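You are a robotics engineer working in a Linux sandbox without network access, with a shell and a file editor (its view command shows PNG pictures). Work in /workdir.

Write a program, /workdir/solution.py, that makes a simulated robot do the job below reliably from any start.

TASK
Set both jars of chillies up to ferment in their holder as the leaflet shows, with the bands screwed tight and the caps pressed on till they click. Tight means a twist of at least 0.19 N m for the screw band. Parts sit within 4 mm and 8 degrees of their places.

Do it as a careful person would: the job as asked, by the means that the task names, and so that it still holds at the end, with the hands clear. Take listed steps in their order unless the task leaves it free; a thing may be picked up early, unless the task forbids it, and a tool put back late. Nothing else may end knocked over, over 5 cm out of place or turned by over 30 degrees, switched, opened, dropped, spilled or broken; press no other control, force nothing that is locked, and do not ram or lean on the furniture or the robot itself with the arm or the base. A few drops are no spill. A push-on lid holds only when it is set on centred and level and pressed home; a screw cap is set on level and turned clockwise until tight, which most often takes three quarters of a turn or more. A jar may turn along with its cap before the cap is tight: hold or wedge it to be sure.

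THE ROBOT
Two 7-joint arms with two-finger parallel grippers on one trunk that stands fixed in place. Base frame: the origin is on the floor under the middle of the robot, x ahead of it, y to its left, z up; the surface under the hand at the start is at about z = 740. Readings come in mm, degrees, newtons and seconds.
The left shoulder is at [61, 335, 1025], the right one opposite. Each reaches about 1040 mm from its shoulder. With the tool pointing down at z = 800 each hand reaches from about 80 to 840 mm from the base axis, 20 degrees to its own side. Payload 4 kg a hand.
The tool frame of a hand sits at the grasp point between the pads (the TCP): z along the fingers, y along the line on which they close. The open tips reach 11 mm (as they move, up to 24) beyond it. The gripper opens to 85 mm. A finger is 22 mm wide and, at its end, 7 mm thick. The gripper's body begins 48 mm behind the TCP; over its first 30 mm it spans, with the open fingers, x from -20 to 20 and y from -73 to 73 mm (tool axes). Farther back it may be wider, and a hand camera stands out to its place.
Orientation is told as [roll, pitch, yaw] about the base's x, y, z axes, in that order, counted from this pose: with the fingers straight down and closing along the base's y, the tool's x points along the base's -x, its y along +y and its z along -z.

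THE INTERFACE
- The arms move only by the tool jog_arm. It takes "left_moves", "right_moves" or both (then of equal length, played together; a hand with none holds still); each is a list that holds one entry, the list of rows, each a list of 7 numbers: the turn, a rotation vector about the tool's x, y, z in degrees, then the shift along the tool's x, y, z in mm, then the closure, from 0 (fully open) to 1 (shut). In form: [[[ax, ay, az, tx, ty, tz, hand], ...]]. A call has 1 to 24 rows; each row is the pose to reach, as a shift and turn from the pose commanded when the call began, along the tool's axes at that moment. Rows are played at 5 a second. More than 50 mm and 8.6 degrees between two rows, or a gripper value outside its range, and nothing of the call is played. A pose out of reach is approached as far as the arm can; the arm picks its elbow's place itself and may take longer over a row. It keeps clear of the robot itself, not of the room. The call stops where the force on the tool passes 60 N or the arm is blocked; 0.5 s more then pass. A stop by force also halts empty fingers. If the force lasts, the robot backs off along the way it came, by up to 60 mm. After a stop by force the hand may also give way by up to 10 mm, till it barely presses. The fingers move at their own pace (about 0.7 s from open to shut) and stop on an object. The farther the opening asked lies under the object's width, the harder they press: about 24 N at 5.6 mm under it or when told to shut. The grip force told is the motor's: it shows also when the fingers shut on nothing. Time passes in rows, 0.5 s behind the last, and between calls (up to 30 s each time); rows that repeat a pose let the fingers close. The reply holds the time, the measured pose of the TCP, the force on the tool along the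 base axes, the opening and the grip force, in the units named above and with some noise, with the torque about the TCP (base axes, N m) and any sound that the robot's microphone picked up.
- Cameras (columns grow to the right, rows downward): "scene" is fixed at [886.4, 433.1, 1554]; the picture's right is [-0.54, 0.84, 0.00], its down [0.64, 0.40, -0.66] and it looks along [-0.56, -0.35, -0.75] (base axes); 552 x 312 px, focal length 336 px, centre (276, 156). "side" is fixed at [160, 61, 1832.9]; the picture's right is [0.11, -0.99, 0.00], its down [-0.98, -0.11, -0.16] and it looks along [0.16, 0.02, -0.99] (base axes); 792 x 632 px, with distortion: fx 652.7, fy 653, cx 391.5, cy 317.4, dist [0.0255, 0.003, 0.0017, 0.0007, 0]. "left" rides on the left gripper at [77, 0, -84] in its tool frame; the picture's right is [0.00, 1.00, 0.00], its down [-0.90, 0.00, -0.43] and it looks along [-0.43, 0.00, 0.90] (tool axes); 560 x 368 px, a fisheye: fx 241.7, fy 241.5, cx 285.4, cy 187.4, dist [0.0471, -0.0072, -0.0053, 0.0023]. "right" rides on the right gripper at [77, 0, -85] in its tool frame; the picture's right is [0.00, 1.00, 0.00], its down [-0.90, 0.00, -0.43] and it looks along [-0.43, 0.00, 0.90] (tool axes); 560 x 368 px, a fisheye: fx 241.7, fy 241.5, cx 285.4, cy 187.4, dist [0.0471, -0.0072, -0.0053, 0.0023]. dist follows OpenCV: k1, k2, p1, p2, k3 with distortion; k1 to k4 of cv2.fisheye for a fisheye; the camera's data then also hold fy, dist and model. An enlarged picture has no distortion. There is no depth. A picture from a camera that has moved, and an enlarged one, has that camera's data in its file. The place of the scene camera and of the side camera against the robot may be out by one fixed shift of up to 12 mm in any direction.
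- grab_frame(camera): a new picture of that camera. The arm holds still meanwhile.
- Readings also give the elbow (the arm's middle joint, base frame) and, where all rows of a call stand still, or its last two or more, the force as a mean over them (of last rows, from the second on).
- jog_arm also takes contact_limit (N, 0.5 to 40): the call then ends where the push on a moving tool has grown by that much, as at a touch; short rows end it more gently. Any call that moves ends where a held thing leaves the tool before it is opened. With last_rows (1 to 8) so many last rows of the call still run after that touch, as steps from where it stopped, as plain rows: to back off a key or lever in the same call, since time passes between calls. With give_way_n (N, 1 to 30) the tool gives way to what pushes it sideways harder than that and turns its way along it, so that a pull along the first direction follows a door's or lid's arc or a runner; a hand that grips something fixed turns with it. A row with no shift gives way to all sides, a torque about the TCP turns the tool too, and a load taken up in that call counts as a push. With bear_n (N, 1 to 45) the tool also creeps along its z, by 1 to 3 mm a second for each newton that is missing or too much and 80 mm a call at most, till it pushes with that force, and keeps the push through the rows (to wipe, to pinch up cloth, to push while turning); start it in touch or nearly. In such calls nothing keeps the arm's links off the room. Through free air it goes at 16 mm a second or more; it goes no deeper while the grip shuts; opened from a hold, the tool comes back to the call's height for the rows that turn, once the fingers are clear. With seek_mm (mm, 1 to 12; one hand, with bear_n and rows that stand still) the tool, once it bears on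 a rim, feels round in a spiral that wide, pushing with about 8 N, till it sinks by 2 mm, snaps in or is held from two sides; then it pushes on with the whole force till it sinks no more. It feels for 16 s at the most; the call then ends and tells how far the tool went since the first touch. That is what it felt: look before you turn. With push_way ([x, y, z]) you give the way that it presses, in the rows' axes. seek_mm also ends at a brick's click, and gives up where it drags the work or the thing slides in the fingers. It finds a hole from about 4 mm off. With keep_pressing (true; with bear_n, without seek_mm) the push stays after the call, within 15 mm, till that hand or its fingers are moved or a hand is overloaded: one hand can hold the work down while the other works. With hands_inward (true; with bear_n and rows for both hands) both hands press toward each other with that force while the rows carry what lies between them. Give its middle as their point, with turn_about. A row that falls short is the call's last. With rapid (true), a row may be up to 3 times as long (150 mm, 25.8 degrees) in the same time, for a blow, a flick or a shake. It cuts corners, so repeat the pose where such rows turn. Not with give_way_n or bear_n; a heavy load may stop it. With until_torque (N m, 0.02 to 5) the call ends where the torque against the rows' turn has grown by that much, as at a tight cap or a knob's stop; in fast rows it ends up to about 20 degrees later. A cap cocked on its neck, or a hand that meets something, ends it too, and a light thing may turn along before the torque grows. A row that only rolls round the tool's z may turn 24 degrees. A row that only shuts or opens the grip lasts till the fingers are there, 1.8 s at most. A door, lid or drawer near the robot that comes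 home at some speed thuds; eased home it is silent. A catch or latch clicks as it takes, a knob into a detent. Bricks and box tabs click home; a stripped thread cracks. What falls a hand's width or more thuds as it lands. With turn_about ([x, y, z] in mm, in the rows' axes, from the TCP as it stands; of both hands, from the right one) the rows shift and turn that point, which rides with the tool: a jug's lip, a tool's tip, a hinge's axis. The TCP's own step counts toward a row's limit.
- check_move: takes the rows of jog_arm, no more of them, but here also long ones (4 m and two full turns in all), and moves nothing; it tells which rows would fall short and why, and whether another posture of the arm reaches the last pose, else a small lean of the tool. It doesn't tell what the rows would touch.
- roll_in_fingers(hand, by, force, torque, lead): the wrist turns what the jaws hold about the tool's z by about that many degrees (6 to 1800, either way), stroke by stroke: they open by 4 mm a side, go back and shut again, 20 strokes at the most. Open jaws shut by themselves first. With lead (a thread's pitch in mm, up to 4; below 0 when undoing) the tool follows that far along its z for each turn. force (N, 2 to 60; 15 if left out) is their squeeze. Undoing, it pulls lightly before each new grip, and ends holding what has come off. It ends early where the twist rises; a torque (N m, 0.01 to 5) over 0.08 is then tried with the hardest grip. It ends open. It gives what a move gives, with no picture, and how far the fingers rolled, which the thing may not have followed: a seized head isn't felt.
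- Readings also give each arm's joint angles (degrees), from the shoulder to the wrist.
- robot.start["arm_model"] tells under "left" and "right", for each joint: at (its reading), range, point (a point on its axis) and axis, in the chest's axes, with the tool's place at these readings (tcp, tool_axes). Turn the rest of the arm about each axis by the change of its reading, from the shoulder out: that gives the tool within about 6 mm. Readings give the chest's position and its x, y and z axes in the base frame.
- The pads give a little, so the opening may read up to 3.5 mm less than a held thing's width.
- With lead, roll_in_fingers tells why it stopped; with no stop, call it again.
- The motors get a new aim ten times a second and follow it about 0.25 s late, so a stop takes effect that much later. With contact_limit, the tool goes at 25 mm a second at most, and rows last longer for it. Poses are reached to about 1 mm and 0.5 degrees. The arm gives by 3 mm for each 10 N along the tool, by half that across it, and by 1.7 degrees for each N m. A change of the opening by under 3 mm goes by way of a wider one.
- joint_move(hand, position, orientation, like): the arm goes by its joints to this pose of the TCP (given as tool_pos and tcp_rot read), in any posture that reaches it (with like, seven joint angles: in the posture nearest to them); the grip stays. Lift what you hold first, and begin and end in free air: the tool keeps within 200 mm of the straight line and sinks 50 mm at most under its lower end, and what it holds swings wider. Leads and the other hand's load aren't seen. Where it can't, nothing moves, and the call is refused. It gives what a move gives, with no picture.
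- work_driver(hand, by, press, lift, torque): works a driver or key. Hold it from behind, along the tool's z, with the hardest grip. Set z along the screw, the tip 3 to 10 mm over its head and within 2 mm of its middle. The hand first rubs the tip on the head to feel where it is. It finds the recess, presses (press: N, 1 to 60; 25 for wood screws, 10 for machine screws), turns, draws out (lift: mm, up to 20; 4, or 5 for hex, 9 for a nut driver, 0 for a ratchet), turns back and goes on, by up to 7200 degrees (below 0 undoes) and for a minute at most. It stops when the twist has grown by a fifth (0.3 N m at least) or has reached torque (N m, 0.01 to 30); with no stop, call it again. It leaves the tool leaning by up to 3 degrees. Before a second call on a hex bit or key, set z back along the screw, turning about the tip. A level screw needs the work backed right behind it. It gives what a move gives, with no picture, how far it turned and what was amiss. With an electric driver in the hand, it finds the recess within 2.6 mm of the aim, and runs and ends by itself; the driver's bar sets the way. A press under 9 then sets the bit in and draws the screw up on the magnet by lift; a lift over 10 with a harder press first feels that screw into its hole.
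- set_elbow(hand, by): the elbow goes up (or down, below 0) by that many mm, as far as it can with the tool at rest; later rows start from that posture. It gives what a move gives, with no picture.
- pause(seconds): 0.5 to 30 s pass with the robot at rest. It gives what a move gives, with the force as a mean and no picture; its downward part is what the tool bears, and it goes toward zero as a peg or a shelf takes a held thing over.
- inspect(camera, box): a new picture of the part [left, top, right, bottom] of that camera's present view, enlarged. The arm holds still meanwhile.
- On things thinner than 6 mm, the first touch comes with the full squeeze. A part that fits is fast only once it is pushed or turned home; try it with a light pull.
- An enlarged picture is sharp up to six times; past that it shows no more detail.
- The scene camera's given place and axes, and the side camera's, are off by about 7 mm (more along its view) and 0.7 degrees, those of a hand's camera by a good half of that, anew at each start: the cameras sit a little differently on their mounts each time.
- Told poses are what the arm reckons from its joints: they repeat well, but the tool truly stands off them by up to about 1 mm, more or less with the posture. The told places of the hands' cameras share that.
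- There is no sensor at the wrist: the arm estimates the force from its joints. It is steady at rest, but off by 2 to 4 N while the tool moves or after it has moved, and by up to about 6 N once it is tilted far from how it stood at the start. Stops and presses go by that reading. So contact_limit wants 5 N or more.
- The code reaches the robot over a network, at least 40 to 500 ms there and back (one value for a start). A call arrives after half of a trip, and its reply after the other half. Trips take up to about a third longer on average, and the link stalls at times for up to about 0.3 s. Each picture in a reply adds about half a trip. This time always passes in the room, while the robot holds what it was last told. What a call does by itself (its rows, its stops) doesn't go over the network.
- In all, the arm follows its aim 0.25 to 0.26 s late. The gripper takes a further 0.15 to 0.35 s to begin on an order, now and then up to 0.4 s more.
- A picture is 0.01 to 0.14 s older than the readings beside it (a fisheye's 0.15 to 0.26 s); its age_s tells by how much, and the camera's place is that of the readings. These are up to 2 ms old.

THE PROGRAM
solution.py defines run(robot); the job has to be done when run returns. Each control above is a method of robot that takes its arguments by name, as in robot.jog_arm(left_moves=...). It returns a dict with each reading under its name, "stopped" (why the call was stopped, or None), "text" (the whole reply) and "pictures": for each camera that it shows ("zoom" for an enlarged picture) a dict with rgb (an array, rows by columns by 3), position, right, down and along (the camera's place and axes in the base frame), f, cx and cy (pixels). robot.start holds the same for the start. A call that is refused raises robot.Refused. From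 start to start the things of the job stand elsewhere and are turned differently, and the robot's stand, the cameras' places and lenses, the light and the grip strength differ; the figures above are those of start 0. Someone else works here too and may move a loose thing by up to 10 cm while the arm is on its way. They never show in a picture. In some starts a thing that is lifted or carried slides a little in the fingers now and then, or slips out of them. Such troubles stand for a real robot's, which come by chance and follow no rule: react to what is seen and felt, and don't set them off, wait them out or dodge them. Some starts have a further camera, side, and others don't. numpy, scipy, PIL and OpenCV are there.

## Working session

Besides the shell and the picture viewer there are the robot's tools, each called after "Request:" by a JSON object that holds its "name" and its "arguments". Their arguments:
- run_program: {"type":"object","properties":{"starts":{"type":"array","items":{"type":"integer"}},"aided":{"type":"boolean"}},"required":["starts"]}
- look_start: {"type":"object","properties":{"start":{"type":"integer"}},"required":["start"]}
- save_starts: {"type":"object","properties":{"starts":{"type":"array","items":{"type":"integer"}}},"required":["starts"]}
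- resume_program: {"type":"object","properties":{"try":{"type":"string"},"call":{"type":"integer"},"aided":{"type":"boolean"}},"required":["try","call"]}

Start 0 reads:
time: 0.0
left_tool_pos: [462.6, 373.1, 1100.5]
left_tcp_rot: [-0.1, 0.0, -0.1]
left_contact_force: [0.0, 0.0, 0.0]
left_wrist_torque: [0.0, 0.0, 0.0]
left_gripper_width: 85.1
left_grip_force: 0.1
left_joint angles: [15.7, 13.0, 28.9, 82.8, -6.4, 85.8, -166.8]
left_elbow: [156.1, 309.8, 1434.0]
right_tool_pos: [373.7, -50.8, 1073.6]
right_tcp_rot: [0.0, 0.1, -0.1]
right_contact_force: [0.0, 0.0, 0.0]
right_wrist_torque: [0.0, 0.0, 0.0]
right_gripper_width: 85.1
right_grip_force: 0.0
right_joint angles: [34.7, 15.5, -9.1, 83.5, 2.4, 81.3, 136.0]
right_elbow: [154.9, -271.0, 1430.9]
chest position: [0.1, -0.0, 1024.7]
chest axes: [[1.0, 0.0, 0.0], [0.0, 1.0, 0.0], [0.0, 0.0, 1.0]]
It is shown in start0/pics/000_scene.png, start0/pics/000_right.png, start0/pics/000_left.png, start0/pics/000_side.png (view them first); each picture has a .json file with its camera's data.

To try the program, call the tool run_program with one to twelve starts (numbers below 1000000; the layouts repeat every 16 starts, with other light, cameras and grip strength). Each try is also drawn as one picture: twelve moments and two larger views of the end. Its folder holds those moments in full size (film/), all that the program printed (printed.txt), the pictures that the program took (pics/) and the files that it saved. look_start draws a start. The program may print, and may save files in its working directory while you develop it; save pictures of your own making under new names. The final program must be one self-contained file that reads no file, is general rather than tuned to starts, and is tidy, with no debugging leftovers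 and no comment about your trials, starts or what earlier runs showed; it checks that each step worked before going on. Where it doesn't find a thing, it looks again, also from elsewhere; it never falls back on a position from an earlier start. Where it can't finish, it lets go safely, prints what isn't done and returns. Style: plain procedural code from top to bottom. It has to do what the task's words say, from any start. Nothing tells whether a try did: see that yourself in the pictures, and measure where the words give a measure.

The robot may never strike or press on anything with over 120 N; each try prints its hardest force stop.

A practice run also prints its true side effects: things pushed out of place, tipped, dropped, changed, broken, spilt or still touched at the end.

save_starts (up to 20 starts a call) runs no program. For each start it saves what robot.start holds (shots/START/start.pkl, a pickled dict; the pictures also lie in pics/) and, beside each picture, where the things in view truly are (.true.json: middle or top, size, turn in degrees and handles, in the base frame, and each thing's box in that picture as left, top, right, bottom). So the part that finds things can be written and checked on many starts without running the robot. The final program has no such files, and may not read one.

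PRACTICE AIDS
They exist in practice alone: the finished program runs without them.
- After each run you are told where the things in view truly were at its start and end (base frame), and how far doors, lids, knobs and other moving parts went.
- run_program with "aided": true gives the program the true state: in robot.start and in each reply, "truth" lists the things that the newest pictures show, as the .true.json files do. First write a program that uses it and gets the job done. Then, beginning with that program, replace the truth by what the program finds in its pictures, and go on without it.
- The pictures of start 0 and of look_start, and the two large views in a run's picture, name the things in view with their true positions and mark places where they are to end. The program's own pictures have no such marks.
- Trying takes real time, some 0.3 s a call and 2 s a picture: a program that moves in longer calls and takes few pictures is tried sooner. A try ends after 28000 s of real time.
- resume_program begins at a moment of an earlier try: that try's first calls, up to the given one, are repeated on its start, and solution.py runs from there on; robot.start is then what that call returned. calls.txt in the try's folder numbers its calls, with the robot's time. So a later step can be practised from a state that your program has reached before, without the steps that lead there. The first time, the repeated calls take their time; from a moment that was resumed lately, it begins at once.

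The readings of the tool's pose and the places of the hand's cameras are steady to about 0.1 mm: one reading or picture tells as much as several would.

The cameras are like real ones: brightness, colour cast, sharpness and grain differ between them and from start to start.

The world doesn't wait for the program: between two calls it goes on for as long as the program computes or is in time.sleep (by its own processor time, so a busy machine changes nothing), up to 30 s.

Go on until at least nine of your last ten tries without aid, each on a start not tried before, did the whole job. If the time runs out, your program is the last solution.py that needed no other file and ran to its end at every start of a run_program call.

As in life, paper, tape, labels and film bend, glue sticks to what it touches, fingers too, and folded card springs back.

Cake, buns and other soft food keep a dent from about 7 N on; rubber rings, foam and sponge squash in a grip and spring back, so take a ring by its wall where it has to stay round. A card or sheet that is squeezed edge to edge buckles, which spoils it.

```bash
cd /workdir; ls -laR . | head -50; nproc; free -g; python3 -c "import cv2, numpy, scipy, sys; print(cv2.__version__, numpy.__version__, scipy.__version__, sys.version)"
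```

```text
.:
total 16
drwxr-xr-x  4 agent agent 4096 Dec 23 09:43 .
drwxr-xr-x 22 root  root  4096 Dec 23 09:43 ..
drwxr-xr-x  2 agent agent 4096 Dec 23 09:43 pics
drwxr-xr-x  3 agent agent 4096 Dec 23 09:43 start0

./pics:
total 8
drwxr-xr-x 2 agent agent 4096 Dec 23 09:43 .
drwxr-xr-x 4 agent agent 4096 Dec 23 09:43 ..

./start0:
total 12
drwxr-xr-x 3 agent agent 4096 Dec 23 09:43 .
drwxr-xr-x 4 agent agent 4096 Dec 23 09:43 ..
drwxr-xr-x 2 agent agent 4096 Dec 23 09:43 pics

./start0/pics:
total 1500
drwxr-xr-x 2 agent agent   4096 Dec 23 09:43 .
drwxr-xr-x 3 agent agent   4096 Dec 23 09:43 ..
-rw-r--r-- 1 agent agent    271 Jan  1  1970 000_left.json
-rw-r--r-- 1 agent agent 277835 Jan  1  1970 000_left.png
-rw-r--r-- 1 agent agent    271 Jan  1  1970 000_right.json
-rw-r--r-- 1 agent agent 287380 Jan  1  1970 000_right.png
-rw-r--r-- 1 agent agent    195 Jan  1  1970 000_scene.json
-rw-r--r-- 1 agent agent 292899 Jan  1  1970 000_scene.png
-rw-r--r-- 1 agent agent    269 Jan  1  1970 000_side.json
-rw-r--r-- 1 agent agent 644925 Jan  1  1970 000_side.png
2
               total        used        free      shared  buff/cache   available
Mem:               3           0           3           0           0           3
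Swap:              0           0           0
4.12.0 2.3.5 1.16.1 3.13.15 (main, Aug  5 2026, 12:25:43) [GCC 15.3.0]
```

View /workdir/start0/pics/000_scene.png

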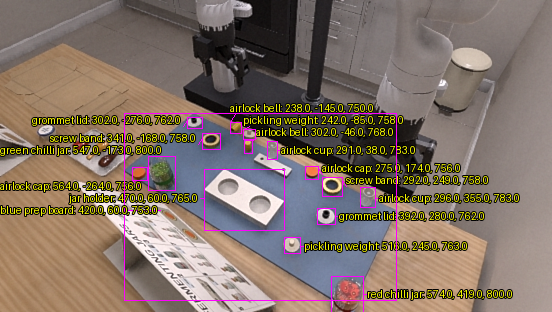

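View /workdir/start0/pics/000_side.png

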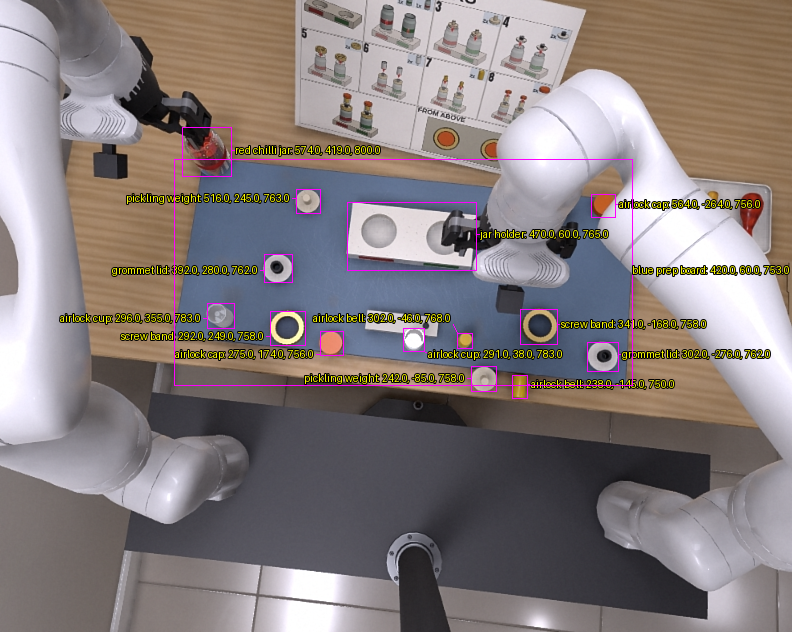

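View /workdir/start0/pics/000_left.png

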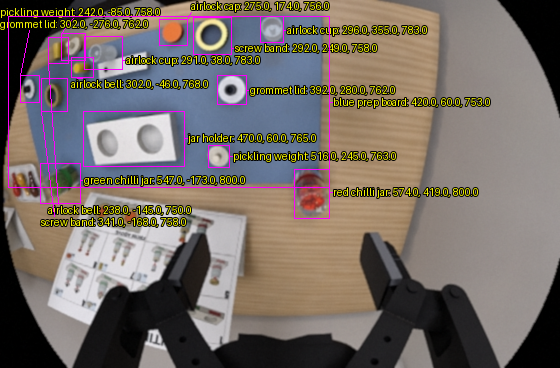

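View /workdir/start0/pics/000_right.png

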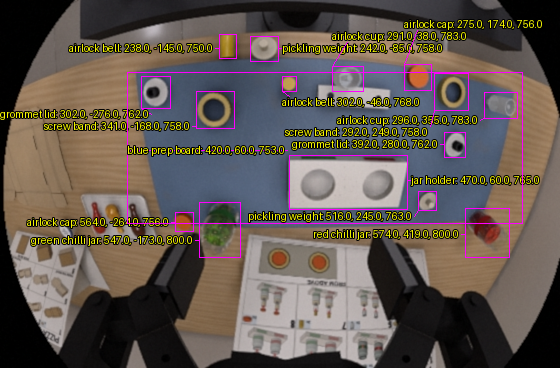

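Request:
{"name": "save_starts", "arguments": {"starts": [0,1,2,3,4,5,6,7,8,9,10,11,12,13,14,15]}}

```text
shots/0: start.pkl, pics/000_scene.true.json, pics/000_right.true.json, pics/000_left.true.json, pics/000_side.true.json
shots/1: start.pkl, pics/000_scene.true.json, pics/000_right.true.json, pics/000_left.true.json, pics/000_side.true.json
shots/2: start.pkl, pics/000_scene.true.json, pics/000_right.true.json, pics/000_left.true.json, pics/000_side.true.json
shots/3: start.pkl, pics/000_scene.true.json, pics/000_right.true.json, pics/000_left.true.json, pics/000_side.true.json
shots/4: start.pkl, pics/000_scene.true.json, pics/000_right.true.json, pics/000_left.true.json, pics/000_side.true.json
shots/5: start.pkl, pics/000_scene.true.json, pics/000_right.true.json, pics/000_left.true.json, pics/000_side.true.json
shots/6: start.pkl, pics/000_scene.true.json, pics/000_right.true.json, pics/000_left.true.json, pics/000_side.true.json
shots/7: start.pkl, pics/000_scene.true.json, pics/000_right.true.json, pics/000_left.true.json, pics/000_side.true.json
shots/8: start.pkl, pics/000_scene.true.json, pics/000_right.true.json, pics/000_left.true.json, pics/000_side.true.json
shots/9: start.pkl, pics/000_scene.true.json, pics/000_right.true.json, pics/000_left.true.json, pics/000_side.true.json
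shots/10: start.pkl, pics/000_scene.true.json, pics/000_right.true.json, pics/000_left.true.json, pics/000_side.true.json
shots/11: start.pkl, pics/000_scene.true.json, pics/000_right.true.json, pics/000_left.true.json, pics/000_side.true.json
shots/12: start.pkl, pics/000_scene.true.json, pics/000_right.true.json, pics/000_left.true.json, pics/000_side.true.json
shots/13: start.pkl, pics/000_scene.true.json, pics/000_right.true.json, pics/000_left.true.json, pics/000_side.true.json
shots/14: start.pkl, pics/000_scene.true.json, pics/000_right.true.json, pics/000_left.true.json, pics/000_side.true.json
shots/15: start.pkl, pics/000_scene.true.json, pics/000_right.true.json, pics/000_left.true.json, pics/000_side.true.json
```

```bash
cd /workdir; cat start0/pics/*.json; ls -R shots | head -40
```

```text
{"position": [385.3, 374.3, 1185.1], "right": [0.0014, 1.0, -0.0029], "down": [0.9029, 0.0001, 0.4299], "along": [0.4299, -0.0032, -0.9029], "f": 241.7, "cx": 285.4, "cy": 187.4, "fy": 241.5, "dist": [0.0471, -0.0072, -0.0053, 0.0023], "model": "fisheye", "age_s": 0.213}{"position": [296.6, -50.9, 1159.2], "right": [0.0012, 1.0, -0.0002], "down": [0.9034, -0.001, 0.4287], "along": [0.4287, -0.0007, -0.9034], "f": 241.7, "cx": 285.4, "cy": 187.4, "fy": 241.5, "dist": [0.0471, -0.0072, -0.0053, 0.0023], "model": "fisheye", "age_s": 0.162}{"position": [886.4, 433.1, 1554.0], "right": [-0.5364, 0.844, 0.0], "down": [0.6351, 0.4036, -0.6586], "along": [-0.5558, -0.3533, -0.7525], "f": 336.4, "cx": 276.0, "cy": 156.0, "age_s": 0.045}{"position": [160.0, 61.0, 1832.9], "right": [0.1094, -0.994, 0.0], "down": [-0.9813, -0.108, -0.1591], "along": [0.1582, 0.0174, -0.9873], "f": 652.7, "cx": 391.5, "cy": 317.4, "fy": 653.0, "dist": [0.0255, 0.003, 0.0017, 0.0007, 0], "model": "radial",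 "age_s": 0.041}shots:
0
1
10
11
12
13
14
15
2
3
4
5
6
7
8
9

shots/0:
pics
start.pkl

shots/0/pics:
000_left.json
000_left.png
000_left.true.json
000_right.json
000_right.png
000_right.true.json
000_scene.json
000_scene.png
000_scene.true.json
000_side.json
000_side.png
000_side.true.json

shots/1:
pics
start.pkl
```

```bash
cd /workdir; cat shots/0/pics/000_side.true.json; python3 -c "
import pickle
d=pickle.load(open('shots/0/start.pkl','rb'))
for k,v in d.items():
    if k!='pictures': print(k, ':', v)
print({k:{a:(b if a!='rgb' else b.shape) for a,b in v.items()} for k,v in d['pictures'].items()})
"
```

```text
{"time_s": 0.0, "things": [{"name": "red chilli jar", "centre": [574.0, 419.0, 800.0], "size": [58.0, 58.0, 100.0], "yaw": -80.0, "tilt": 0, "foot_top_z": [750.0, 850.0], "box": [182, 127, 231, 176]}, {"name": "pickling weight", "centre": [516.0, 245.0, 763.0], "size": [41.0, 41.0, 26.0], "yaw": -114.0, "tilt": 0, "foot_top_z": [750.0, 776.0], "box": [296, 189, 320, 213]}, {"name": "grommet lid", "centre": [392.0, 280.0, 762.0], "size": [49.0, 49.0, 24.0], "yaw": 71.0, "tilt": 0, "foot_top_z": [750.0, 774.0], "box": [264, 254, 292, 282]}, {"name": "airlock cup", "centre": [296.0, 355.0, 783.0], "size": [32.0, 32.0, 66.0], "yaw": 150.0, "tilt": 0, "foot_top_z": [750.0, 816.0], "box": [207, 303, 234, 328]}, {"name": "airlock bell", "centre": [302.0, -46.0, 768.0], "size": [22.0, 22.0, 36.0], "yaw": 36.0, "tilt": 0, "foot_top_z": [750.0, 786.0], "box": [457, 333, 472, 348]}, {"name": "green chilli jar", "centre": [547.0, -173.0, 800.0], "size": [58.0, 58.0, 100.0], "yaw": -94.0, "tilt": 0, "foot_top_z": [750.0, 850.0]}, {"name": "pickling weight", "centre": [242.0, -85.0, 758.0], "size": [41.0, 41.0, 26.0], "yaw": -125.0, "tilt": 17, "foot_top_z": [737.0, 779.0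], "box": [471, 366, 496, 391]}, {"name": "grommet lid", "centre": [302.0, -276.0, 762.0], "size": [49.0, 49.0, 24.0], "yaw": -58.0, "tilt": 0, "foot_top_z": [750.0, 774.0], "box": [587, 342, 618, 371]}, {"name": "airlock cup", "centre": [291.0, 38.0, 783.0], "size": [32.0, 32.0, 66.0], "yaw": 103.0, "tilt": 0, "foot_top_z": [750.0, 816.0], "box": [403, 328, 424, 351]}, {"name": "airlock bell", "centre": [238.0, -145.0, 750.0], "size": [22.0, 22.0, 36.0], "yaw": 89.0, "tilt": 89, "foot_top_z": [736.0, 765.0], "box": [512, 375, 527, 398]}, {"name": "screw band", "centre": [292.0, 249.0, 758.0], "size": [57.0, 57.0, 16.0], "yaw": -12.0, "tilt": 0, "foot_top_z": [750.0, 766.0], "box": [270, 311, 305, 345]}, {"name": "airlock cap", "centre": [275.0, 174.0, 756.0], "size": [39.0, 39.0, 12.0], "yaw": 75.0, "tilt": 0, "foot_top_z": [750.0, 762.0], "box": [320, 331, 343, 355]}, {"name": "screw band", "centre": [341.0, -168.0, 758.0], "size": [57.0, 57.0, 16.0], "yaw": 38.0, "tilt": 0, "foot_top_z": [750.0, 766.0], "box": [520, 309, 557, 344]}, {"name": "airlock cap", "centre": [564.0, -264.0, 756.0], "size": [39.0, 39.0, 12.0], "yaw": -38.0, "tilt": 0, "foot_top_z": [750.0, 762.0], "box": [591, 194, 615, 217]}, {"name": "jar holder", "centre": [470.0, 60.0, 765.0], "size": [210.0, 90.0, 30.0], "yaw": -90.0, "tilt": 0, "foot_top_z": [750.0, 780.0], "box": [347, 202, 476, 270]}, {"name": "blue prep board", "centre": [420.0, 60.0, 753.0], "size": [760.0, 320.0, 26.0], "yaw": -90.0, "tilt": 0, "foot_top_z": [740.0, 766.0], "box": [174, 159, 632, 385]}]}stopped : None
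text : time: 0.0
left_tool_pos: [462.6, 373.1, 1100.5]
left_tcp_rot: [-0.1, 0.0, -0.1]
left_contact_force: [0.0, 0.0, 0.0]
left_wrist_torque: [0.0, 0.0, 0.0]
left_gripper_width: 85.1
left_grip_force: 0.1
left_joint angles: [15.7, 13.0, 28.9, 82.8, -6.4, 85.8, -166.8]
left_elbow: [156.1, 309.8, 1434.0]
right_tool_pos: [373.7, -50.8, 1073.6]
right_tcp_rot: [0.0, 0.1, -0.1]
right_contact_force: [0.0, 0.0, 0.0]
right_wrist_torque: [0.0, 0.0, 0.0]
right_gripper_width: 85.1
right_grip_force: 0.0
right_joint angles: [34.7, 15.5, -9.1, 83.5, 2.4, 81.3, 136.0]
right_elbow: [154.9, -271.0, 1430.9]
chest position: [0.1, -0.0, 1024.7]
chest axes: [[1.0, 0.0, 0.0], [0.0, 1.0, 0.0], [0.0, 0.0, 1.0]]
time : 0.0
left_tool_pos : [462.6, 373.1, 1100.5]
left_tcp_rot : [-0.1, 0.0, -0.1]
left_contact_force : [0.0, 0.0, 0.0]
left_wrist_torque : [0.0, 0.0, 0.0]
left_gripper_width : 85.1
left_grip_force : 0.1
left_joint angles : [15.7, 13.0, 28.9, 82.8, -6.4, 85.8, -166.8]
left_elbow : [156.1, 309.8, 1434.0]
right_tool_pos : [373.7, -50.8, 1073.6]
right_tcp_rot : [0.0, 0.1, -0.1]
right_contact_force : [0.0, 0.0, 0.0]
right_wrist_torque : [0.0, 0.0, 0.0]
right_gripper_width : 85.1
right_grip_force : 0.0
right_joint angles : [34.7, 15.5, -9.1, 83.5, 2.4, 81.3, 136.0]
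right_elbow : [154.9, -271.0, 1430.9]
chest position : [0.1, -0.0, 1024.7]
chest axes : [[1.0, 0.0, 0.0], [0.0, 1.0, 0.0], [0.0, 0.0, 1.0]]
arm_model : {'left': {'at': [15.69, 12.99, 28.92, 82.84, -6.41, 85.78, -166.82], 'range': [[-175.0, 175.0], [-126.0, 126.0], [-175.0, 175.0], [2.0, 145.0], [-175.0, 175.0], [-117.0, 117.0], [-175.0, 175.0]], 'point': [[60.0, 330.0, -128.4], [61.5, 335.2, 0.0], [108.7, 328.5, 205.0], [155.6, 309.5, 409.3], [359.5, 350.4, 393.2], [462.4, 374.1, 385.4], [462.5, 373.5, 217.9]], 'axis': [[0.0, 0.0, -1.0], [0.2704, 0.9627, 0.0], [0.2165, -0.0608, 0.9744], [-0.217, 0.9701, 0.1087], [0.9714, 0.2256, -0.0739], [-0.2264, 0.974, -0.0025], [0.0003, -0.0025, -1.0]], 'slides': [False, False, False, False, False, False, False], 'tcp': [462.6, 373.1, 75.9], 'tool_axes': [[-1.0, 0.0018, -0.0003], [0.0018, 1.0, -0.0025], [0.0003, -0.0025, -1.0]]}, 'right': {'at': [34.7, 15.48, -9.13, 83.46, 2.39, 81.27, 136.05], 'range': [[-175.0, 175.0], [-126.0, 126.0], [-175.0, 175.0], [2.0, 145.0], [-175.0, 175.0], [-117.0, 117.0], [-175.0, 175.0]], 'point': [[60.0, -330.0, -128.4], [63.1, -334.4, 0.0], [112.9, -307.7, 202.7], [154.6, -271.1, 405.8], [298.8, -123.7, 374.3], [374.1, -51.0, 358.2], [373.8, -50.8, 190.8]], 'axis': [[0.0, 0.0, 1.0], [-0.5692, 0.8222, 0.0], [-0.2194, -0.1519, -0.9637], [-0.6877, 0.7247, 0.0423], [-0.7125, -0.685, 0.1521], [-0.6929, 0.721, 0.0011], [0.001, -0.0005, 1.0]], 'slides': [False, False, False, False, False, False, False], 'tcp': [373.7, -50.8, 48.7], 'tool_axes': [[-1.0, 0.0015, 0.001], [0.0015, 1.0, 0.0005], [-0.001, 0.0005, -1.0]]}}
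{'scene': {'position': array([ 886.4,  433.1, 1554. ]), 'right': array([-0.5364,  0.844 ,  0.    ]), 'down': array([ 0.6351,  0.4036, -0.6586]), 'along': array([-0.5558, -0.3533, -0.7525]), 'f': 336.4, 'cx': 276.0, 'cy': 156.0, 'age_s': 0.045, 'rgb': (312, 552, 3)}, 'right': {'position': array([ 296.6,  -50.9, 1159.2]), 'right': array([ 1.2e-03,  1.0e+00, -2.0e-04]), 'down': array([ 0.9034, -0.001 ,  0.4287]), 'along': array([ 4.287e-01, -7.000e-04, -9.034e-01]), 'f': 241.7, 'cx': 285.4, 'cy': 187.4, 'fy': 241.5, 'dist': array([ 0.0471, -0.0072, -0.0053,  0.0023]), 'model': 'fisheye', 'age_s': 0.162, 'rgb': (368, 560, 3)}, 'left': {'position': array([ 385.3,  374.3, 1185.1]), 'right': array([ 0.0014,  1.    , -0.0029]), 'down': array([9.029e-01, 1.000e-04, 4.299e-01]), 'along': array([ 0.4299, -0.0032, -0.9029]), 'f': 241.7, 'cx': 285.4, 'cy': 187.4, 'fy': 241.5, 'dist': array([ 0.0471, -0.0072, -0.0053,  0.0023]), 'model': 'fisheye', 'age_s': 0.213, 'rgb': (368, 560, 3)}, 'side': {'position': array([ 160. ,   61. , 1832.9]), 'right': array([ 0.1094, -0.994 ,  0.    ]), 'down': array([-0.9813, -0.108 , -0.1591]), 'along': array([ 0.1582,  0.0174, -0.9873]), 'f': 652.7, 'cx': 391.5, 'cy': 317.4, 'fy': 653.0, 'dist': array([0.0255, 0.003 , 0.0017, 0.0007, 0.    ]), 'model': 'radial', 'age_s': 0.041, 'rgb': (632, 792, 3)}}
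```

```bash
cd /workdir; python3 -c "
import json,glob
for s in range(16):
    T={}
    for f in sorted(glob.glob(f'shots/{s}/pics/*.true.json')):
        d=json.load(open(f))
        print(s,f,type(d),len(d))
"
```

```text
0 shots/0/pics/000_left.true.json <class 'dict'> 2
0 shots/0/pics/000_right.true.json <class 'dict'> 2
0 shots/0/pics/000_scene.true.json <class 'dict'> 2
0 shots/0/pics/000_side.true.json <class 'dict'> 2
1 shots/1/pics/000_left.true.json <class 'dict'> 2
1 shots/1/pics/000_right.true.json <class 'dict'> 2
1 shots/1/pics/000_scene.true.json <class 'dict'> 2
1 shots/1/pics/000_side.true.json <class 'dict'> 2
2 shots/2/pics/000_left.true.json <class 'dict'> 2
2 shots/2/pics/000_right.true.json <class 'dict'> 2
2 shots/2/pics/000_scene.true.json <class 'dict'> 2
2 shots/2/pics/000_side.true.json <class 'dict'> 2
3 shots/3/pics/000_left.true.json <class 'dict'> 2
3 shots/3/pics/000_right.true.json <class 'dict'> 2
3 shots/3/pics/000_scene.true.json <class 'dict'> 2
3 shots/3/pics/000_side.true.json <class 'dict'> 2
4 shots/4/pics/000_left.true.json <class 'dict'> 2
4 shots/4/pics/000_right.true.json <class 'dict'> 2
4 shots/4/pics/000_scene.true.json <class 'dict'> 2
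4 shots/4/pics/000_side.true.json <class 'dict'> 2
5 shots/5/pics/000_left.true.json <class 'dict'> 2
5 shots/5/pics/000_right.true.json <class 'dict'> 2
5 shots/5/pics/000_scene.true.json <class 'dict'> 2
5 shots/5/pics/000_side.true.json <class 'dict'> 2
6 shots/6/pics/000_left.true.json <class 'dict'> 2
6 shots/6/pics/000_right.true.json <class 'dict'> 2
6 shots/6/pics/000_scene.true.json <class 'dict'> 2
6 shots/6/pics/000_side.true.json <class 'dict'> 2
7 shots/7/pics/000_left.true.json <class 'dict'> 2
7 shots/7/pics/000_right.true.json <class 'dict'> 2
7 shots/7/pics/000_scene.true.json <class 'dict'> 2
7 shots/7/pics/000_side.true.json <class 'dict'> 2
8 shots/8/pics/000_left.true.json <class 'dict'> 2
8 shots/8/pics/000_right.true.json <class 'dict'> 2
8 shots/8/pics/000_scene.true.json <class 'dict'> 2
8 shots/8/pics/000_side.true.json <class 'dict'> 2
9 shots/9/pics/000_left.true.json <class 'dict'> 2
9 shots/9/pics/000_right.true.json <class 'dict'> 2
9 shots/9/pics/000_scene.true.json <class 'dict'> 2
9 shots/9/pics/000_side.true.json <class 'dict'> 2
10 shots/10/pics/000_left.true.json <class 'dict'> 2
10 shots/10/pics/000_right.true.json <class 'dict'> 2
10 shots/10/pics/000_scene.true.json <class 'dict'> 2
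10 shots/10/pics/000_side.true.json <class 'dict'> 2
11 shots/11/pics/000_left.true.json <class 'dict'> 2
11 shots/11/pics/000_right.true.json <class 'dict'> 2
11 shots/11/pics/000_scene.true.json <class 'dict'> 2
11 shots/11/pics/000_side.true.json <class 'dict'> 2
12 shots/12/pics/000_left.true.json <class 'dict'> 2
12 shots/12/pics/000_right.true.json <class 'dict'> 2
12 shots/12/pics/000_scene.true.json <class 'dict'> 2
12 shots/12/pics/000_side.true.json <class 'dict'> 2
13 shots/13/pics/000_left.true.json <class 'dict'> 2
13 shots/13/pics/000_right.true.json <class 'dict'> 2
13 shots/13/pics/000_scene.true.json <class 'dict'> 2
13 shots/13/pics/000_side.true.json <class 'dict'> 2
14 shots/14/pics/000_left.true.json <class 'dict'> 2
14 shots/14/pics/000_right.true.json <class 'dict'> 2
14 shots/14/pics/000_scene.true.json <class 'dict'> 2
14 shots/14/pics/000_side.true.json <class 'dict'> 2
15 shots/15/pics/000_left.true.json <class 'dict'> 2
15 shots/15/pics/000_right.true.json <class 'dict'> 2
15 shots/15/pics/000_scene.true.json <class 'dict'> 2
15 shots/15/pics/000_side.true.json <class 'dict'> 2
```

```bash
cd /workdir; python3 -c "
import json,glob,pickle
for s in range(16):
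    d=json.load(open(f'shots/{s}/pics/000_side.true.json'))
    st=pickle.load(open(f'shots/{s}/start.pkl','rb'))
    print('---',s, st['left_tool_pos'], st['right_tool_pos'], st['chest position'], list(st['pictures']))
    for t in d['things']:
        print('  %-18s'%t['name'],[int(x) for x in t['centre']],[int(x) for x in t['size']],int(t['yaw']),t['tilt'],[int(x) for x in t['foot_top_z']], [k for k in t if k not in ('name','centre','size','yaw','tilt','foot_top_z','box')] or '')
"
```

```text
--- 0 [462.6, 373.1, 1100.5] [373.7, -50.8, 1073.6] [0.1, -0.0, 1024.7] ['scene', 'right', 'left', 'side']
  red chilli jar     [574, 419, 800] [58, 58, 100] -80 0 [750, 850] 
  pickling weight    [516, 245, 763] [41, 41, 26] -114 0 [750, 776] 
  grommet lid        [392, 280, 762] [49, 49, 24] 71 0 [750, 774] 
  airlock cup        [296, 355, 783] [32, 32, 66] 150 0 [750, 816] 
  airlock bell       [302, -46, 768] [22, 22, 36] 36 0 [750, 786] 
  green chilli jar   [547, -173, 800] [58, 58, 100] -94 0 [750, 850] 
  pickling weight    [242, -85, 758] [41, 41, 26] -125 17 [737, 779] 
  grommet lid        [302, -276, 762] [49, 49, 24] -58 0 [750, 774] 
  airlock cup        [291, 38, 783] [32, 32, 66] 103 0 [750, 816] 
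  airlock bell       [238, -145, 750] [22, 22, 36] 89 89 [736, 765] 
  screw band         [292, 249, 758] [57, 57, 16] -12 0 [750, 766] 
  airlock cap        [275, 174, 756] [39, 39, 12] 75 0 [750, 762] 
  screw band         [341, -168, 758] [57, 57, 16] 38 0 [750, 766] 
  airlock cap        [564, -264, 756] [39, 39, 12] -38 0 [750, 762] 
  jar holder         [470, 60, 765] [210, 90, 30] -90 0 [750, 780] 
  blue prep board    [420, 60, 753] [760, 320, 26] -90 0 [740, 766] 
--- 1 [442.1, 126.5, 1046.7] [482.4, -251.8, 1051.2] [-0.1, -0.1, 1024.7] ['scene', 'right', 'left', 'side']
  red chilli jar     [363, 358, 800] [58, 58, 100] -66 0 [750, 850] 
  pickling weight    [544, 380, 763] [41, 41, 26] 59 0 [750, 776] 
  grommet lid        [413, 102, 762] [49, 49, 24] 111 0 [750, 774] 
  airlock cup        [342, 201, 783] [32, 32, 66] -3 0 [750, 816] 
  airlock bell       [581, 147, 768] [22, 22, 36] -137 0 [750, 786] 
  green chilli jar   [469, -282, 800] [58, 58, 100] 54 0 [750, 850] 
  pickling weight    [575, -325, 763] [41, 41, 26] -177 0 [750, 776] 
  grommet lid        [288, -282, 754] [49, 49, 24] 114 6 [739, 769] 
  airlock cup        [285, -68, 773] [32, 32, 66] -34 0 [740, 806] 
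  airlock bell       [544, -122, 768] [22, 22, 36] -109 0 [750, 786] 
  screw band         [507, 287, 758] [57, 57, 16] 104 0 [750, 766] 
  airlock cap        [305, 139, 754] [39, 39, 12] -61 27 [737, 772] 
  screw band         [648, -308, 754] [57, 57, 16] -79 13 [739, 770] 
  airlock cap        [395, -198, 756] [39, 39, 12] -56 0 [750, 762] 
  jar holder         [520, 10, 765] [210, 90, 30] -90 0 [750, 780] 
  blue prep board    [470, 10, 753] [760, 320, 26] -90 0 [740, 766] 
--- 2 [483.5, 248.3, 1041.8] [526.7, -134.4, 1016.3] [-0.1, 0.1, 1024.7] ['scene', 'right', 'left', 'side']
  red chilli jar     [568, 323, 800] [58, 58, 100] 72 0 [750, 850] 
  pickling weight    [544, 448, 761] [41, 41, 26] -103 31 [737, 784] 
  grommet lid        [424, 229, 762] [49, 49, 24] -43 0 [750, 774] 
  airlock cup        [432, 16, 783] [32, 32, 66] -47 0 [750, 816] 
  airlock bell       [422, 112, 768] [22, 22, 36] 36 0 [750, 786] 
  green chilli jar   [512, -258, 800] [58, 58, 100] -10 0 [750, 850] 
  pickling weight    [595, -296, 763] [41, 41, 26] -60 0 [750, 776] 
  grommet lid        [302, -152, 759] [49, 49, 24] 15 26 [736, 783] 
  airlock cup        [377, -124, 783] [32, 32, 66] -144 0 [750, 816] 
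  airlock bell       [342, 155, 768] [22, 22, 36] -18 0 [750, 786] 
  screw band         [298, 61, 755] [57, 57, 16] -15 16 [738, 773] 
  airlock cap        [287, 323, 746] [39, 39, 12] -46 0 [740, 752] 
  screw band         [472, -108, 758] [57, 57, 16] -141 0 [750, 766] 
  airlock cap        [290, -232, 746] [39, 39, 12] -127 0 [740, 752] 
  jar holder         [520, 60, 765] [210, 90, 30] -90 0 [750, 780] 
  blue prep board    [470, 60, 753] [760, 320, 26] -90 0 [740, 766] 
--- 3 [521.7, 348.2, 996.3] [535.8, -90.1, 1008.3] [0.1, -0.1, 1024.9] ['scene', 'right', 'left', 'side']
  red chilli jar     [657, 444, 795] [58, 58, 100] 171 14 [738, 851] 
  pickling weight    [603, 349, 763] [41, 41, 26] -76 0 [750, 776] 
  grommet lid        [472, 525, 762] [49, 49, 24] 118 0 [750, 774] 
  airlock cup        [439, 447, 783] [32, 32, 66] 167 0 [750, 816] 
  airlock bell       [290, 208, 758] [22, 22, 36] 63 0 [740, 776] 
  green chilli jar   [592, -24, 800] [58, 58, 100] -105 0 [750, 850] 
  pickling weight    [530, -228, 760] [41, 41, 26] 43 28 [735, 786] 
  grommet lid        [373, -63, 762] [49, 49, 24] 156 0 [750, 774] 
  airlock cup        [548, 318, 783] [32, 32, 66] -170 0 [750, 816] 
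  airlock bell       [529, -25, 768] [22, 22, 36] 80 0 [750, 786] 
  screw band         [421, 357, 758] [57, 57, 16] -16 0 [750, 766] 
  airlock cap        [355, 442, 756] [39, 39, 12] 38 0 [750, 762] 
  screw band         [397, -203, 758] [57, 57, 16] -23 0 [750, 766] 
  airlock cap        [638, -147, 753] [39, 39, 12] -111 23 [738, 769] 
  jar holder         [520, 160, 765] [210, 90, 30] -90 0 [750, 780] 
  blue prep board    [470, 160, 753] [760, 320, 26] -90 0 [740, 766] 
--- 4 [473.5, 266.8, 1019.0] [447.1, -108.2, 1080.2] [0.0, 0.0, 1024.8] ['scene', 'right', 'left', 'side']
  red chilli jar     [482, 432, 800] [58, 58, 100] -81 0 [750, 850] 
  pickling weight    [474, 323, 763] [41, 41, 26] 178 0 [750, 776] 
  grommet lid        [460, 238, 762] [49, 49, 24] 131 0 [750, 774] 
  airlock cup        [382, 148, 783] [32, 32, 66] -72 0 [750, 816] 
  airlock bell       [571, 18, 768] [22, 22, 36] 177 0 [750, 786] 
  green chilli jar   [355, -140, 800] [58, 58, 100] 103 0 [750, 850] 
  pickling weight    [415, -274, 763] [41, 41, 26] 66 0 [750, 776] 
  grommet lid        [555, -34, 762] [49, 49, 24] 1 0 [750, 774] 
  airlock cup        [470, -154, 783] [32, 32, 66] -158 0 [750, 816] 
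  airlock bell       [318, 175, 768] [22, 22, 36] -93 0 [750, 786] 
  screw band         [311, 386, 758] [57, 57, 16] -107 0 [750, 766] 
  airlock cap        [241, 180, 751] [39, 39, 12] 8 15 [739, 763] 
  screw band         [334, -264, 758] [57, 57, 16] -175 0 [750, 766] 
  airlock cap        [236, 85, 746] [39, 39, 12] 10 0 [740, 752] 
  jar holder         [470, 60, 765] [210, 90, 30] -90 0 [750, 780] 
  leaflet            [722, 161, 873] [420, 193, 265] -88 0 [740, 1005] 
--- 5 [452.1, 301.5, 1044.2] [374.7, -29.0, 1004.7] [0.1, -0.1, 1024.8] ['scene', 'right', 'left', 'side']
  red chilli jar     [642, 344, 800] [58, 58, 100] -26 0 [750, 850] 
  pickling weight    [675, 457, 763] [41, 41, 26] 107 0 [750, 776] 
  grommet lid        [361, 144, 762] [49, 49, 24] -95 0 [750, 774] 
  airlock cup        [475, 265, 783] [32, 32, 66] -99 0 [750, 816] 
  airlock bell       [669, 164, 768] [22, 22, 36] 19 0 [750, 786] 
  green chilli jar   [634, -40, 800] [58, 58, 100] 144 0 [750, 850] 
  pickling weight    [630, -159, 763] [41, 41, 26] 165 0 [750, 776] 
  grommet lid        [537, 6, 762] [49, 49, 24] 17 0 [750, 774] 
  airlock cup        [349, 287, 773] [32, 32, 66] -154 0 [740, 806] 
  airlock bell       [345, 213, 758] [22, 22, 36] 62 0 [740, 776] 
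  screw band         [405, 398, 758] [57, 57, 16] 124 0 [750, 766] 
  airlock cap        [489, 363, 756] [39, 39, 12] 28 0 [750, 762] 
  screw band         [420, -73, 758] [57, 57, 16] 164 0 [750, 766] 
  airlock cap        [421, -192, 756] [39, 39, 12] -127 0 [750, 762] 
  jar holder         [570, 160, 765] [210, 90, 30] -90 0 [750, 780] 
  blue prep board    [520, 160, 753] [760, 320, 26] -90 0 [740, 766] 
--- 6 [430.2, 162.2, 1098.1] [458.7, -291.8, 1059.7] [0.1, 0.0, 1024.9] ['scene', 'right', 'left', 'side']
  red chilli jar     [521, 257, 800] [58, 58, 100] -14 0 [750, 850] 
  pickling weight    [411, 221, 763] [41, 41, 26] -140 0 [750, 776] 
  grommet lid        [281, 305, 762] [49, 49, 24] 13 0 [750, 774] 
  airlock cup        [516, -116, 783] [32, 32, 66] 40 0 [750, 816] 
  airlock bell       [577, 93, 768] [22, 22, 36] 97 0 [750, 786] 
  green chilli jar   [366, 26, 800] [58, 58, 100] -168 0 [750, 850] 
  pickling weight    [253, -48, 761] [41, 41, 26] 8 34 [738, 785] 
  grommet lid        [361, 110, 762] [49, 49, 24] -44 0 [750, 774] 
  airlock cup        [391, -40, 783] [32, 32, 66] 80 0 [750, 816] 
  airlock bell       [574, -242, 768] [22, 22, 36] -89 0 [750, 786] 
  screw band         [432, 379, 758] [57, 57, 16] -84 0 [750, 766] 
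  airlock cap        [511, 435, 756] [39, 39, 12] 86 0 [750, 762] 
  screw band         [448, -270, 758] [57, 57, 16] -55 0 [750, 766] 
  airlock cap        [332, -76, 756] [39, 39, 12] 24 0 [750, 762] 
  brown drumette     [570, -388, 758] [82, 36, 28] -176 0 [744, 772] 
  jar holder         [470, 60, 765] [210, 90, 30] -90 0 [750, 780] 
--- 7 [515.5, 170.9, 1041.2] [474.1, -265.7, 1020.9] [0.0, 0.1, 1024.8] ['scene', 'right', 'left', 'side']
  red chilli jar     [286, 260, 795] [58, 58, 100] 72 16 [737, 853] 
  pickling weight    [386, 132, 763] [41, 41, 26] 163 0 [750, 776] 
  grommet lid        [523, 336, 762] [49, 49, 24] 1 0 [750, 774] 
  airlock cup        [616, 45, 783] [32, 32, 66] -19 0 [750, 816] 
  airlock bell       [328, -148, 768] [22, 22, 36] -27 0 [750, 786] 
  green chilli jar   [546, -395, 800] [58, 58, 100] -146 0 [750, 850] 
  pickling weight    [429, -74, 763] [41, 41, 26] -9 0 [750, 776] 
  grommet lid        [574, -282, 762] [49, 49, 24] 162 0 [750, 774] 
  airlock cup        [313, 69, 783] [32, 32, 66] -57 0 [750, 816] 
  airlock bell       [312, -272, 768] [22, 22, 36] 12 0 [750, 786] 
  screw band         [560, 243, 758] [57, 57, 16] 116 0 [750, 766] 
  airlock cap        [419, 287, 756] [39, 39, 12] -154 0 [750, 762] 
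  screw band         [391, -260, 758] [57, 57, 16] -78 0 [750, 766] 
  airlock cap        [318, -335, 756] [39, 39, 12] -70 0 [750, 762] 
  jar holder         [520, -40, 765] [210, 90, 30] -90 0 [750, 780] 
  blue prep board    [470, -40, 753] [760, 320, 26] -90 0 [740, 766] 
--- 8 [525.7, 136.1, 1029.7] [492.4, -229.0, 1019.1] [0.1, -0.2, 1024.8] ['scene', 'right', 'left', 'side']
  red chilli jar     [405, 380, 800] [58, 58, 100] -125 0 [750, 850] 
  pickling weight    [303, 355, 763] [41, 41, 26] 158 0 [750, 776] 
  grommet lid        [413, 262, 762] [49, 49, 24] 146 0 [750, 774] 
  airlock cup        [317, -235, 783] [32, 32, 66] -154 0 [750, 816] 
  airlock bell       [346, 184, 768] [22, 22, 36] -143 0 [750, 786] 
  green chilli jar   [328, -328, 800] [58, 58, 100] -108 0 [750, 850] 
  pickling weight    [563, -337, 763] [41, 41, 26] 79 0 [750, 776] 
  grommet lid        [466, -160, 762] [49, 49, 24] 100 0 [750, 774] 
  airlock cup        [268, 265, 783] [32, 32, 66] 164 0 [750, 816] 
  airlock bell       [564, 81, 768] [22, 22, 36] -65 0 [750, 786] 
  screw band         [552, 209, 758] [57, 57, 16] -11 0 [750, 766] 
  airlock cap        [375, 59, 756] [39, 39, 12] 148 0 [750, 762] 
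  screw band         [389, -186, 758] [57, 57, 16] 170 0 [750, 766] 
  airlock cap        [256, -119, 755] [39, 39, 12] 62 28 [737, 773] 
  leaflet            [722, 105, 873] [420, 193, 265] -85 0 [740, 1005] 
  jar holder         [470, 10, 765] [210, 90, 30] -90 0 [750, 780] 
--- 9 [517.6, 164.8, 1038.9] [510.4, -186.4, 1014.4] [0.1, 0.1, 1024.8] ['scene', 'right', 'left', 'side']
  red chilli jar     [367, 346, 800] [58, 58, 100] 167 0 [750, 850] 
  pickling weight    [574, 382, 763] [41, 41, 26] 82 0 [750, 776] 
  grommet lid        [288, 190, 754] [49, 49, 24] 174 6 [739, 768] 
  airlock cup        [420, -203, 783] [32, 32, 66] -31 0 [750, 816] 
  airlock bell       [292, -30, 758] [22, 22, 36] -30 0 [740, 776] 
  green chilli jar   [558, -100, 800] [58, 58, 100] -25 0 [750, 850] 
  pickling weight    [332, -183, 763] [41, 41, 26] -58 0 [750, 776] 
  grommet lid        [424, 69, 762] [49, 49, 24] 178 0 [750, 774] 
  airlock cup        [320, 261, 783] [32, 32, 66] 19 0 [750, 816] 
  airlock bell       [281, 132, 758] [22, 22, 36] -88 0 [740, 776] 
  screw band         [501, 388, 758] [57, 57, 16] 94 0 [750, 766] 
  airlock cap        [462, 265, 756] [39, 39, 12] -115 0 [750, 762] 
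  screw band         [570, -230, 758] [57, 57, 16] -53 0 [750, 766] 
  airlock cap        [347, -67, 756] [39, 39, 12] 41 0 [750, 762] 
  jar holder         [520, 60, 765] [210, 90, 30] -90 0 [750, 780] 
  blue prep board    [470, 60, 753] [760, 320, 26] -90 0 [740, 766] 
--- 10 [521.4, 156.4, 1026.5] [484.3, -247.1, 1030.5] [0.0, -0.0, 1024.8] ['scene', 'right', 'left', 'side']
  red chilli jar     [580, 232, 800] [58, 58, 100] -23 0 [750, 850] 
  pickling weight    [663, 298, 753] [41, 41, 26] 152 0 [740, 766] 
  grommet lid        [419, 376, 762] [49, 49, 24] 166 0 [750, 774] 
  airlock cup        [303, -220, 773] [32, 32, 66] 73 0 [740, 806] 
  airlock bell       [490, 415, 750] [22, 22, 36] -178 89 [736, 765] 
  green chilli jar   [474, -368, 800] [58, 58, 100] -18 0 [750, 850] 
  pickling weight    [610, 62, 763] [41, 41, 26] -42 0 [750, 776] 
  grommet lid        [412, 26, 762] [49, 49, 24] -95 0 [750, 774] 
  airlock cup        [281, -143, 773] [32, 32, 66] -180 0 [740, 806] 
  airlock bell       [438, -211, 768] [22, 22, 36] -171 0 [750, 786] 
  screw band         [474, 238, 758] [57, 57, 16] -132 0 [750, 766] 
  airlock cap        [333, 345, 756] [39, 39, 12] 103 0 [750, 762] 
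  screw band         [381, -306, 758] [57, 57, 16] -140 0 [750, 766] 
  airlock cap        [299, -85, 753] [39, 39, 12] 115 20 [738, 767] 
  jar holder         [520, 10, 765] [210, 90, 30] -90 0 [750, 780] 
  blue prep board    [470, 10, 753] [760, 320, 26] -90 0 [740, 766] 
--- 11 [515.8, 170.1, 1042.3] [480.0, -255.5, 1000.0] [-0.1, -0.2, 1024.7] ['scene', 'right', 'left', 'side']
  red chilli jar     [641, 248, 800] [58, 58, 100] -136 0 [750, 850] 
  pickling weight    [714, 334, 753] [41, 41, 26] -62 0 [740, 766] 
  grommet lid        [398, 368, 762] [49, 49, 24] -63 0 [750, 774] 
  airlock cup        [380, 113, 783] [32, 32, 66] 47 0 [750, 816] 
  airlock bell       [598, 424, 768] [22, 22, 36] 156 0 [750, 786] 
  green chilli jar   [594, -100, 800] [58, 58, 100] 61 0 [750, 850] 
  pickling weight    [595, -182, 763] [41, 41, 26] -15 0 [750, 776] 
  grommet lid        [466, 145, 762] [49, 49, 24] -166 0 [750, 774] 
  airlock cup        [393, 222, 783] [32, 32, 66] -123 0 [750, 816] 
  airlock bell       [337, -26, 750] [22, 22, 36] 92 89 [736, 765] 
  screw band         [540, 270, 758] [57, 57, 16] -170 0 [750, 766] 
  airlock cap        [528, 398, 756] [39, 39, 12] -128 0 [750, 762] 
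  screw band         [505, -280, 758] [57, 57, 16] -69 0 [750, 766] 
  airlock cap        [512, -205, 756] [39, 39, 12] 7 0 [750, 762] 
  jar holder         [570, 60, 765] [210, 90, 30] -90 0 [750, 780] 
  blue prep board    [520, 60, 753] [760, 320, 26] -90 0 [740, 766] 
--- 12 [455.5, 62.5, 1105.4] [450.6, -304.0, 1067.0] [0.0, 0.0, 1024.7] ['scene', 'right', 'left', 'side']
  red chilli jar     [595, 183, 800] [58, 58, 100] 75 0 [750, 850] 
  pickling weight    [571, 398, 761] [41, 41, 26] -56 30 [735, 786] 
  grommet lid        [431, 257, 762] [49, 49, 24] -68 0 [750, 774] 
  airlock cup        [372, 111, 783] [32, 32, 66] 64 0 [750, 816] 
  airlock bell       [364, 329, 768] [22, 22, 36] -70 0 [750, 786] 
  green chilli jar   [532, -163, 800] [58, 58, 100] -136 0 [750, 850] 
  pickling weight    [662, -352, 763] [41, 41, 26] 61 0 [750, 776] 
  grommet lid        [344, -134, 757] [49, 49, 24] -135 18 [735, 780] 
  airlock cup        [486, 15, 766] [32, 32, 66] -95 90 [747, 785] 
  airlock bell       [494, -341, 768] [22, 22, 36] -169 0 [750, 786] 
  screw band         [511, 219, 758] [57, 57, 16] 105 0 [750, 766] 
  airlock cap        [653, 372, 756] [39, 39, 12] 152 0 [750, 762] 
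  screw band         [563, -354, 758] [57, 57, 16] 72 0 [750, 766] 
  airlock cap        [374, -246, 756] [39, 39, 12] 150 0 [750, 762] 
  jar holder         [570, 10, 765] [210, 90, 30] -90 0 [750, 780] 
  blue prep board    [520, 10, 753] [760, 320, 26] -90 0 [740, 766] 
--- 13 [459.1, 291.2, 1057.0] [451.2, -87.9, 1084.2] [-0.0, 0.1, 1024.7] ['scene', 'right', 'left', 'side']
  red chilli jar     [532, 532, 800] [58, 58, 100] -148 0 [750, 850] 
  pickling weight    [615, 308, 763] [41, 41, 26] -173 0 [750, 776] 
  grommet lid        [650, 433, 757] [49, 49, 24] 61 15 [736, 777] 
  airlock cup        [400, 141, 783] [32, 32, 66] 31 0 [750, 816] 
  airlock bell       [608, 181, 768] [22, 22, 36] 173 0 [750, 786] 
  green chilli jar   [367, -175, 800] [58, 58, 100] 74 0 [750, 850] 
  pickling weight    [663, -100, 753] [41, 41, 26] 77 0 [740, 766] 
  grommet lid        [440, -10, 762] [49, 49, 24] 95 0 [750, 774] 
  airlock cup        [360, -54, 783] [32, 32, 66] 131 0 [750, 816] 
  airlock bell       [533, -193, 768] [22, 22, 36] -118 0 [750, 786] 
  screw band         [398, 446, 758] [57, 57, 16] 116 0 [750, 766] 
  airlock cap        [312, 302, 756] [39, 39, 12] -78 0 [750, 762] 
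  screw band         [296, 130, 755] [57, 57, 16] -159 14 [738, 772] 
  airlock cap        [319, 48, 756] [39, 39, 12] -153 0 [750, 762] 
  jar holder         [520, 160, 765] [210, 90, 30] -90 0 [750, 780] 
  blue prep board    [470, 160, 753] [760, 320, 26] -90 0 [740, 766] 
--- 14 [429.2, 164.0, 1057.5] [412.8, -202.2, 1104.1] [0.0, 0.0, 1024.8] ['scene', 'right', 'left', 'side']
  red chilli jar     [394, 282, 800] [58, 58, 100] 159 0 [750, 850] 
  pickling weight    [476, 306, 763] [41, 41, 26] -106 0 [750, 776] 
  grommet lid        [671, 470, 762] [49, 49, 24] 174 0 [750, 774] 
  airlock cup        [337, 172, 773] [32, 32, 66] -156 0 [740, 806] 
  airlock bell       [672, 83, 768] [22, 22, 36] -10 0 [750, 786] 
  green chilli jar   [430, -23, 800] [58, 58, 100] 0 0 [750, 850] 
  pickling weight    [576, -177, 763] [41, 41, 26] -15 0 [750, 776] 
  grommet lid        [427, -228, 762] [49, 49, 24] 62 0 [750, 774] 
  airlock cup        [615, 285, 783] [32, 32, 66] -15 0 [750, 816] 
  airlock bell       [511, -101, 768] [22, 22, 36] 131 0 [750, 786] 
  screw band         [579, 438, 758] [57, 57, 16] 40 0 [750, 766] 
  airlock cap        [419, 459, 756] [39, 39, 12] 31 0 [750, 762] 
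  screw band         [642, -256, 758] [57, 57, 16] 151 0 [750, 766] 
  airlock cap        [580, -61, 756] [39, 39, 12] -34 0 [750, 762] 
  blue prep board    [520, 110, 753] [760, 320, 26] -90 0 [740, 766] 
  jar holder         [570, 110, 765] [210, 90, 30] -90 0 [750, 780] 
--- 15 [488.1, 239.0, 1067.3] [409.3, -209.1, 1099.8] [-0.0, -0.1, 1025.0] ['scene', 'right', 'left', 'side']
  red chilli jar     [429, 246, 800] [58, 58, 100] 136 0 [750, 850] 
  pickling weight    [409, 414, 763] [41, 41, 26] 77 0 [750, 776] 
  grommet lid        [467, 22, 762] [49, 49, 24] -45 0 [750, 774] 
  airlock cup        [622, -36, 783] [32, 32, 66] -147 0 [750, 816] 
  airlock bell       [670, 285, 768] [22, 22, 36] -5 0 [750, 786] 
  green chilli jar   [541, -249, 800] [58, 58, 100] 94 0 [750, 850] 
  pickling weight    [559, -135, 763] [41, 41, 26] -157 0 [750, 776] 
  grommet lid        [351, 102, 759] [49, 49, 24] 94 25 [737, 781] 
  airlock cup        [457, 105, 783] [32, 32, 66] -132 0 [750, 816] 
  airlock bell       [328, -115, 758] [22, 22, 36] 27 0 [740, 776] 
  screw band         [710, 418, 748] [57, 57, 16] 7 0 [740, 756] 
  airlock cap        [518, 373, 756] [39, 39, 12] -106 0 [750, 762] 
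  screw band         [372, -200, 758] [57, 57, 16] -14 0 [750, 766] 
  airlock cap        [362, -28, 756] [39, 39, 12] 80 0 [750, 762] 
  jar holder         [570, 110, 765] [210, 90, 30] -90 0 [750, 780] 
  blue prep board    [520, 110, 753] [760, 320, 26] -90 0 [740, 766] 
```

```bash
cd /workdir; cat > solution.py <<'EOF'
import numpy as np
from PIL import Image
def run(robot):
    for i,(cam,box) in enumerate([("side",[290,0,450,140]),("side",[430,0,590,140]),("side",[290,60,590,180]),("right",[230,230,440,368]),("side",[340,190,490,360]),("side",[190,240,350,370]),("side",[440,300,640,410]),("side",[170,110,330,230])]):
        r=robot.inspect(camera=cam,box=box)
        p=r["pictures"]["zoom"]
        print({k:(v if k!='rgb' else v.shape) for k,v in p.items()})
        print(r["text"])
EOF
python3 - <<'EOF'
from PIL import Image
ims=[Image.open(f'/workdir/shots/{s}/pics/000_side.png').crop((100,0,792,440)).resize((519,330)) for s in range(16)]
for k in range(2):
    W=Image.new('RGB',(519*3,330*3))
    for i,im in enumerate(ims[k*8:k*8+8]): W.paste(im,((i%3)*519,(i//3)*330))
    W.save(f'/tmp/m{k}.png')
EOF
```

```text
(no output)
```

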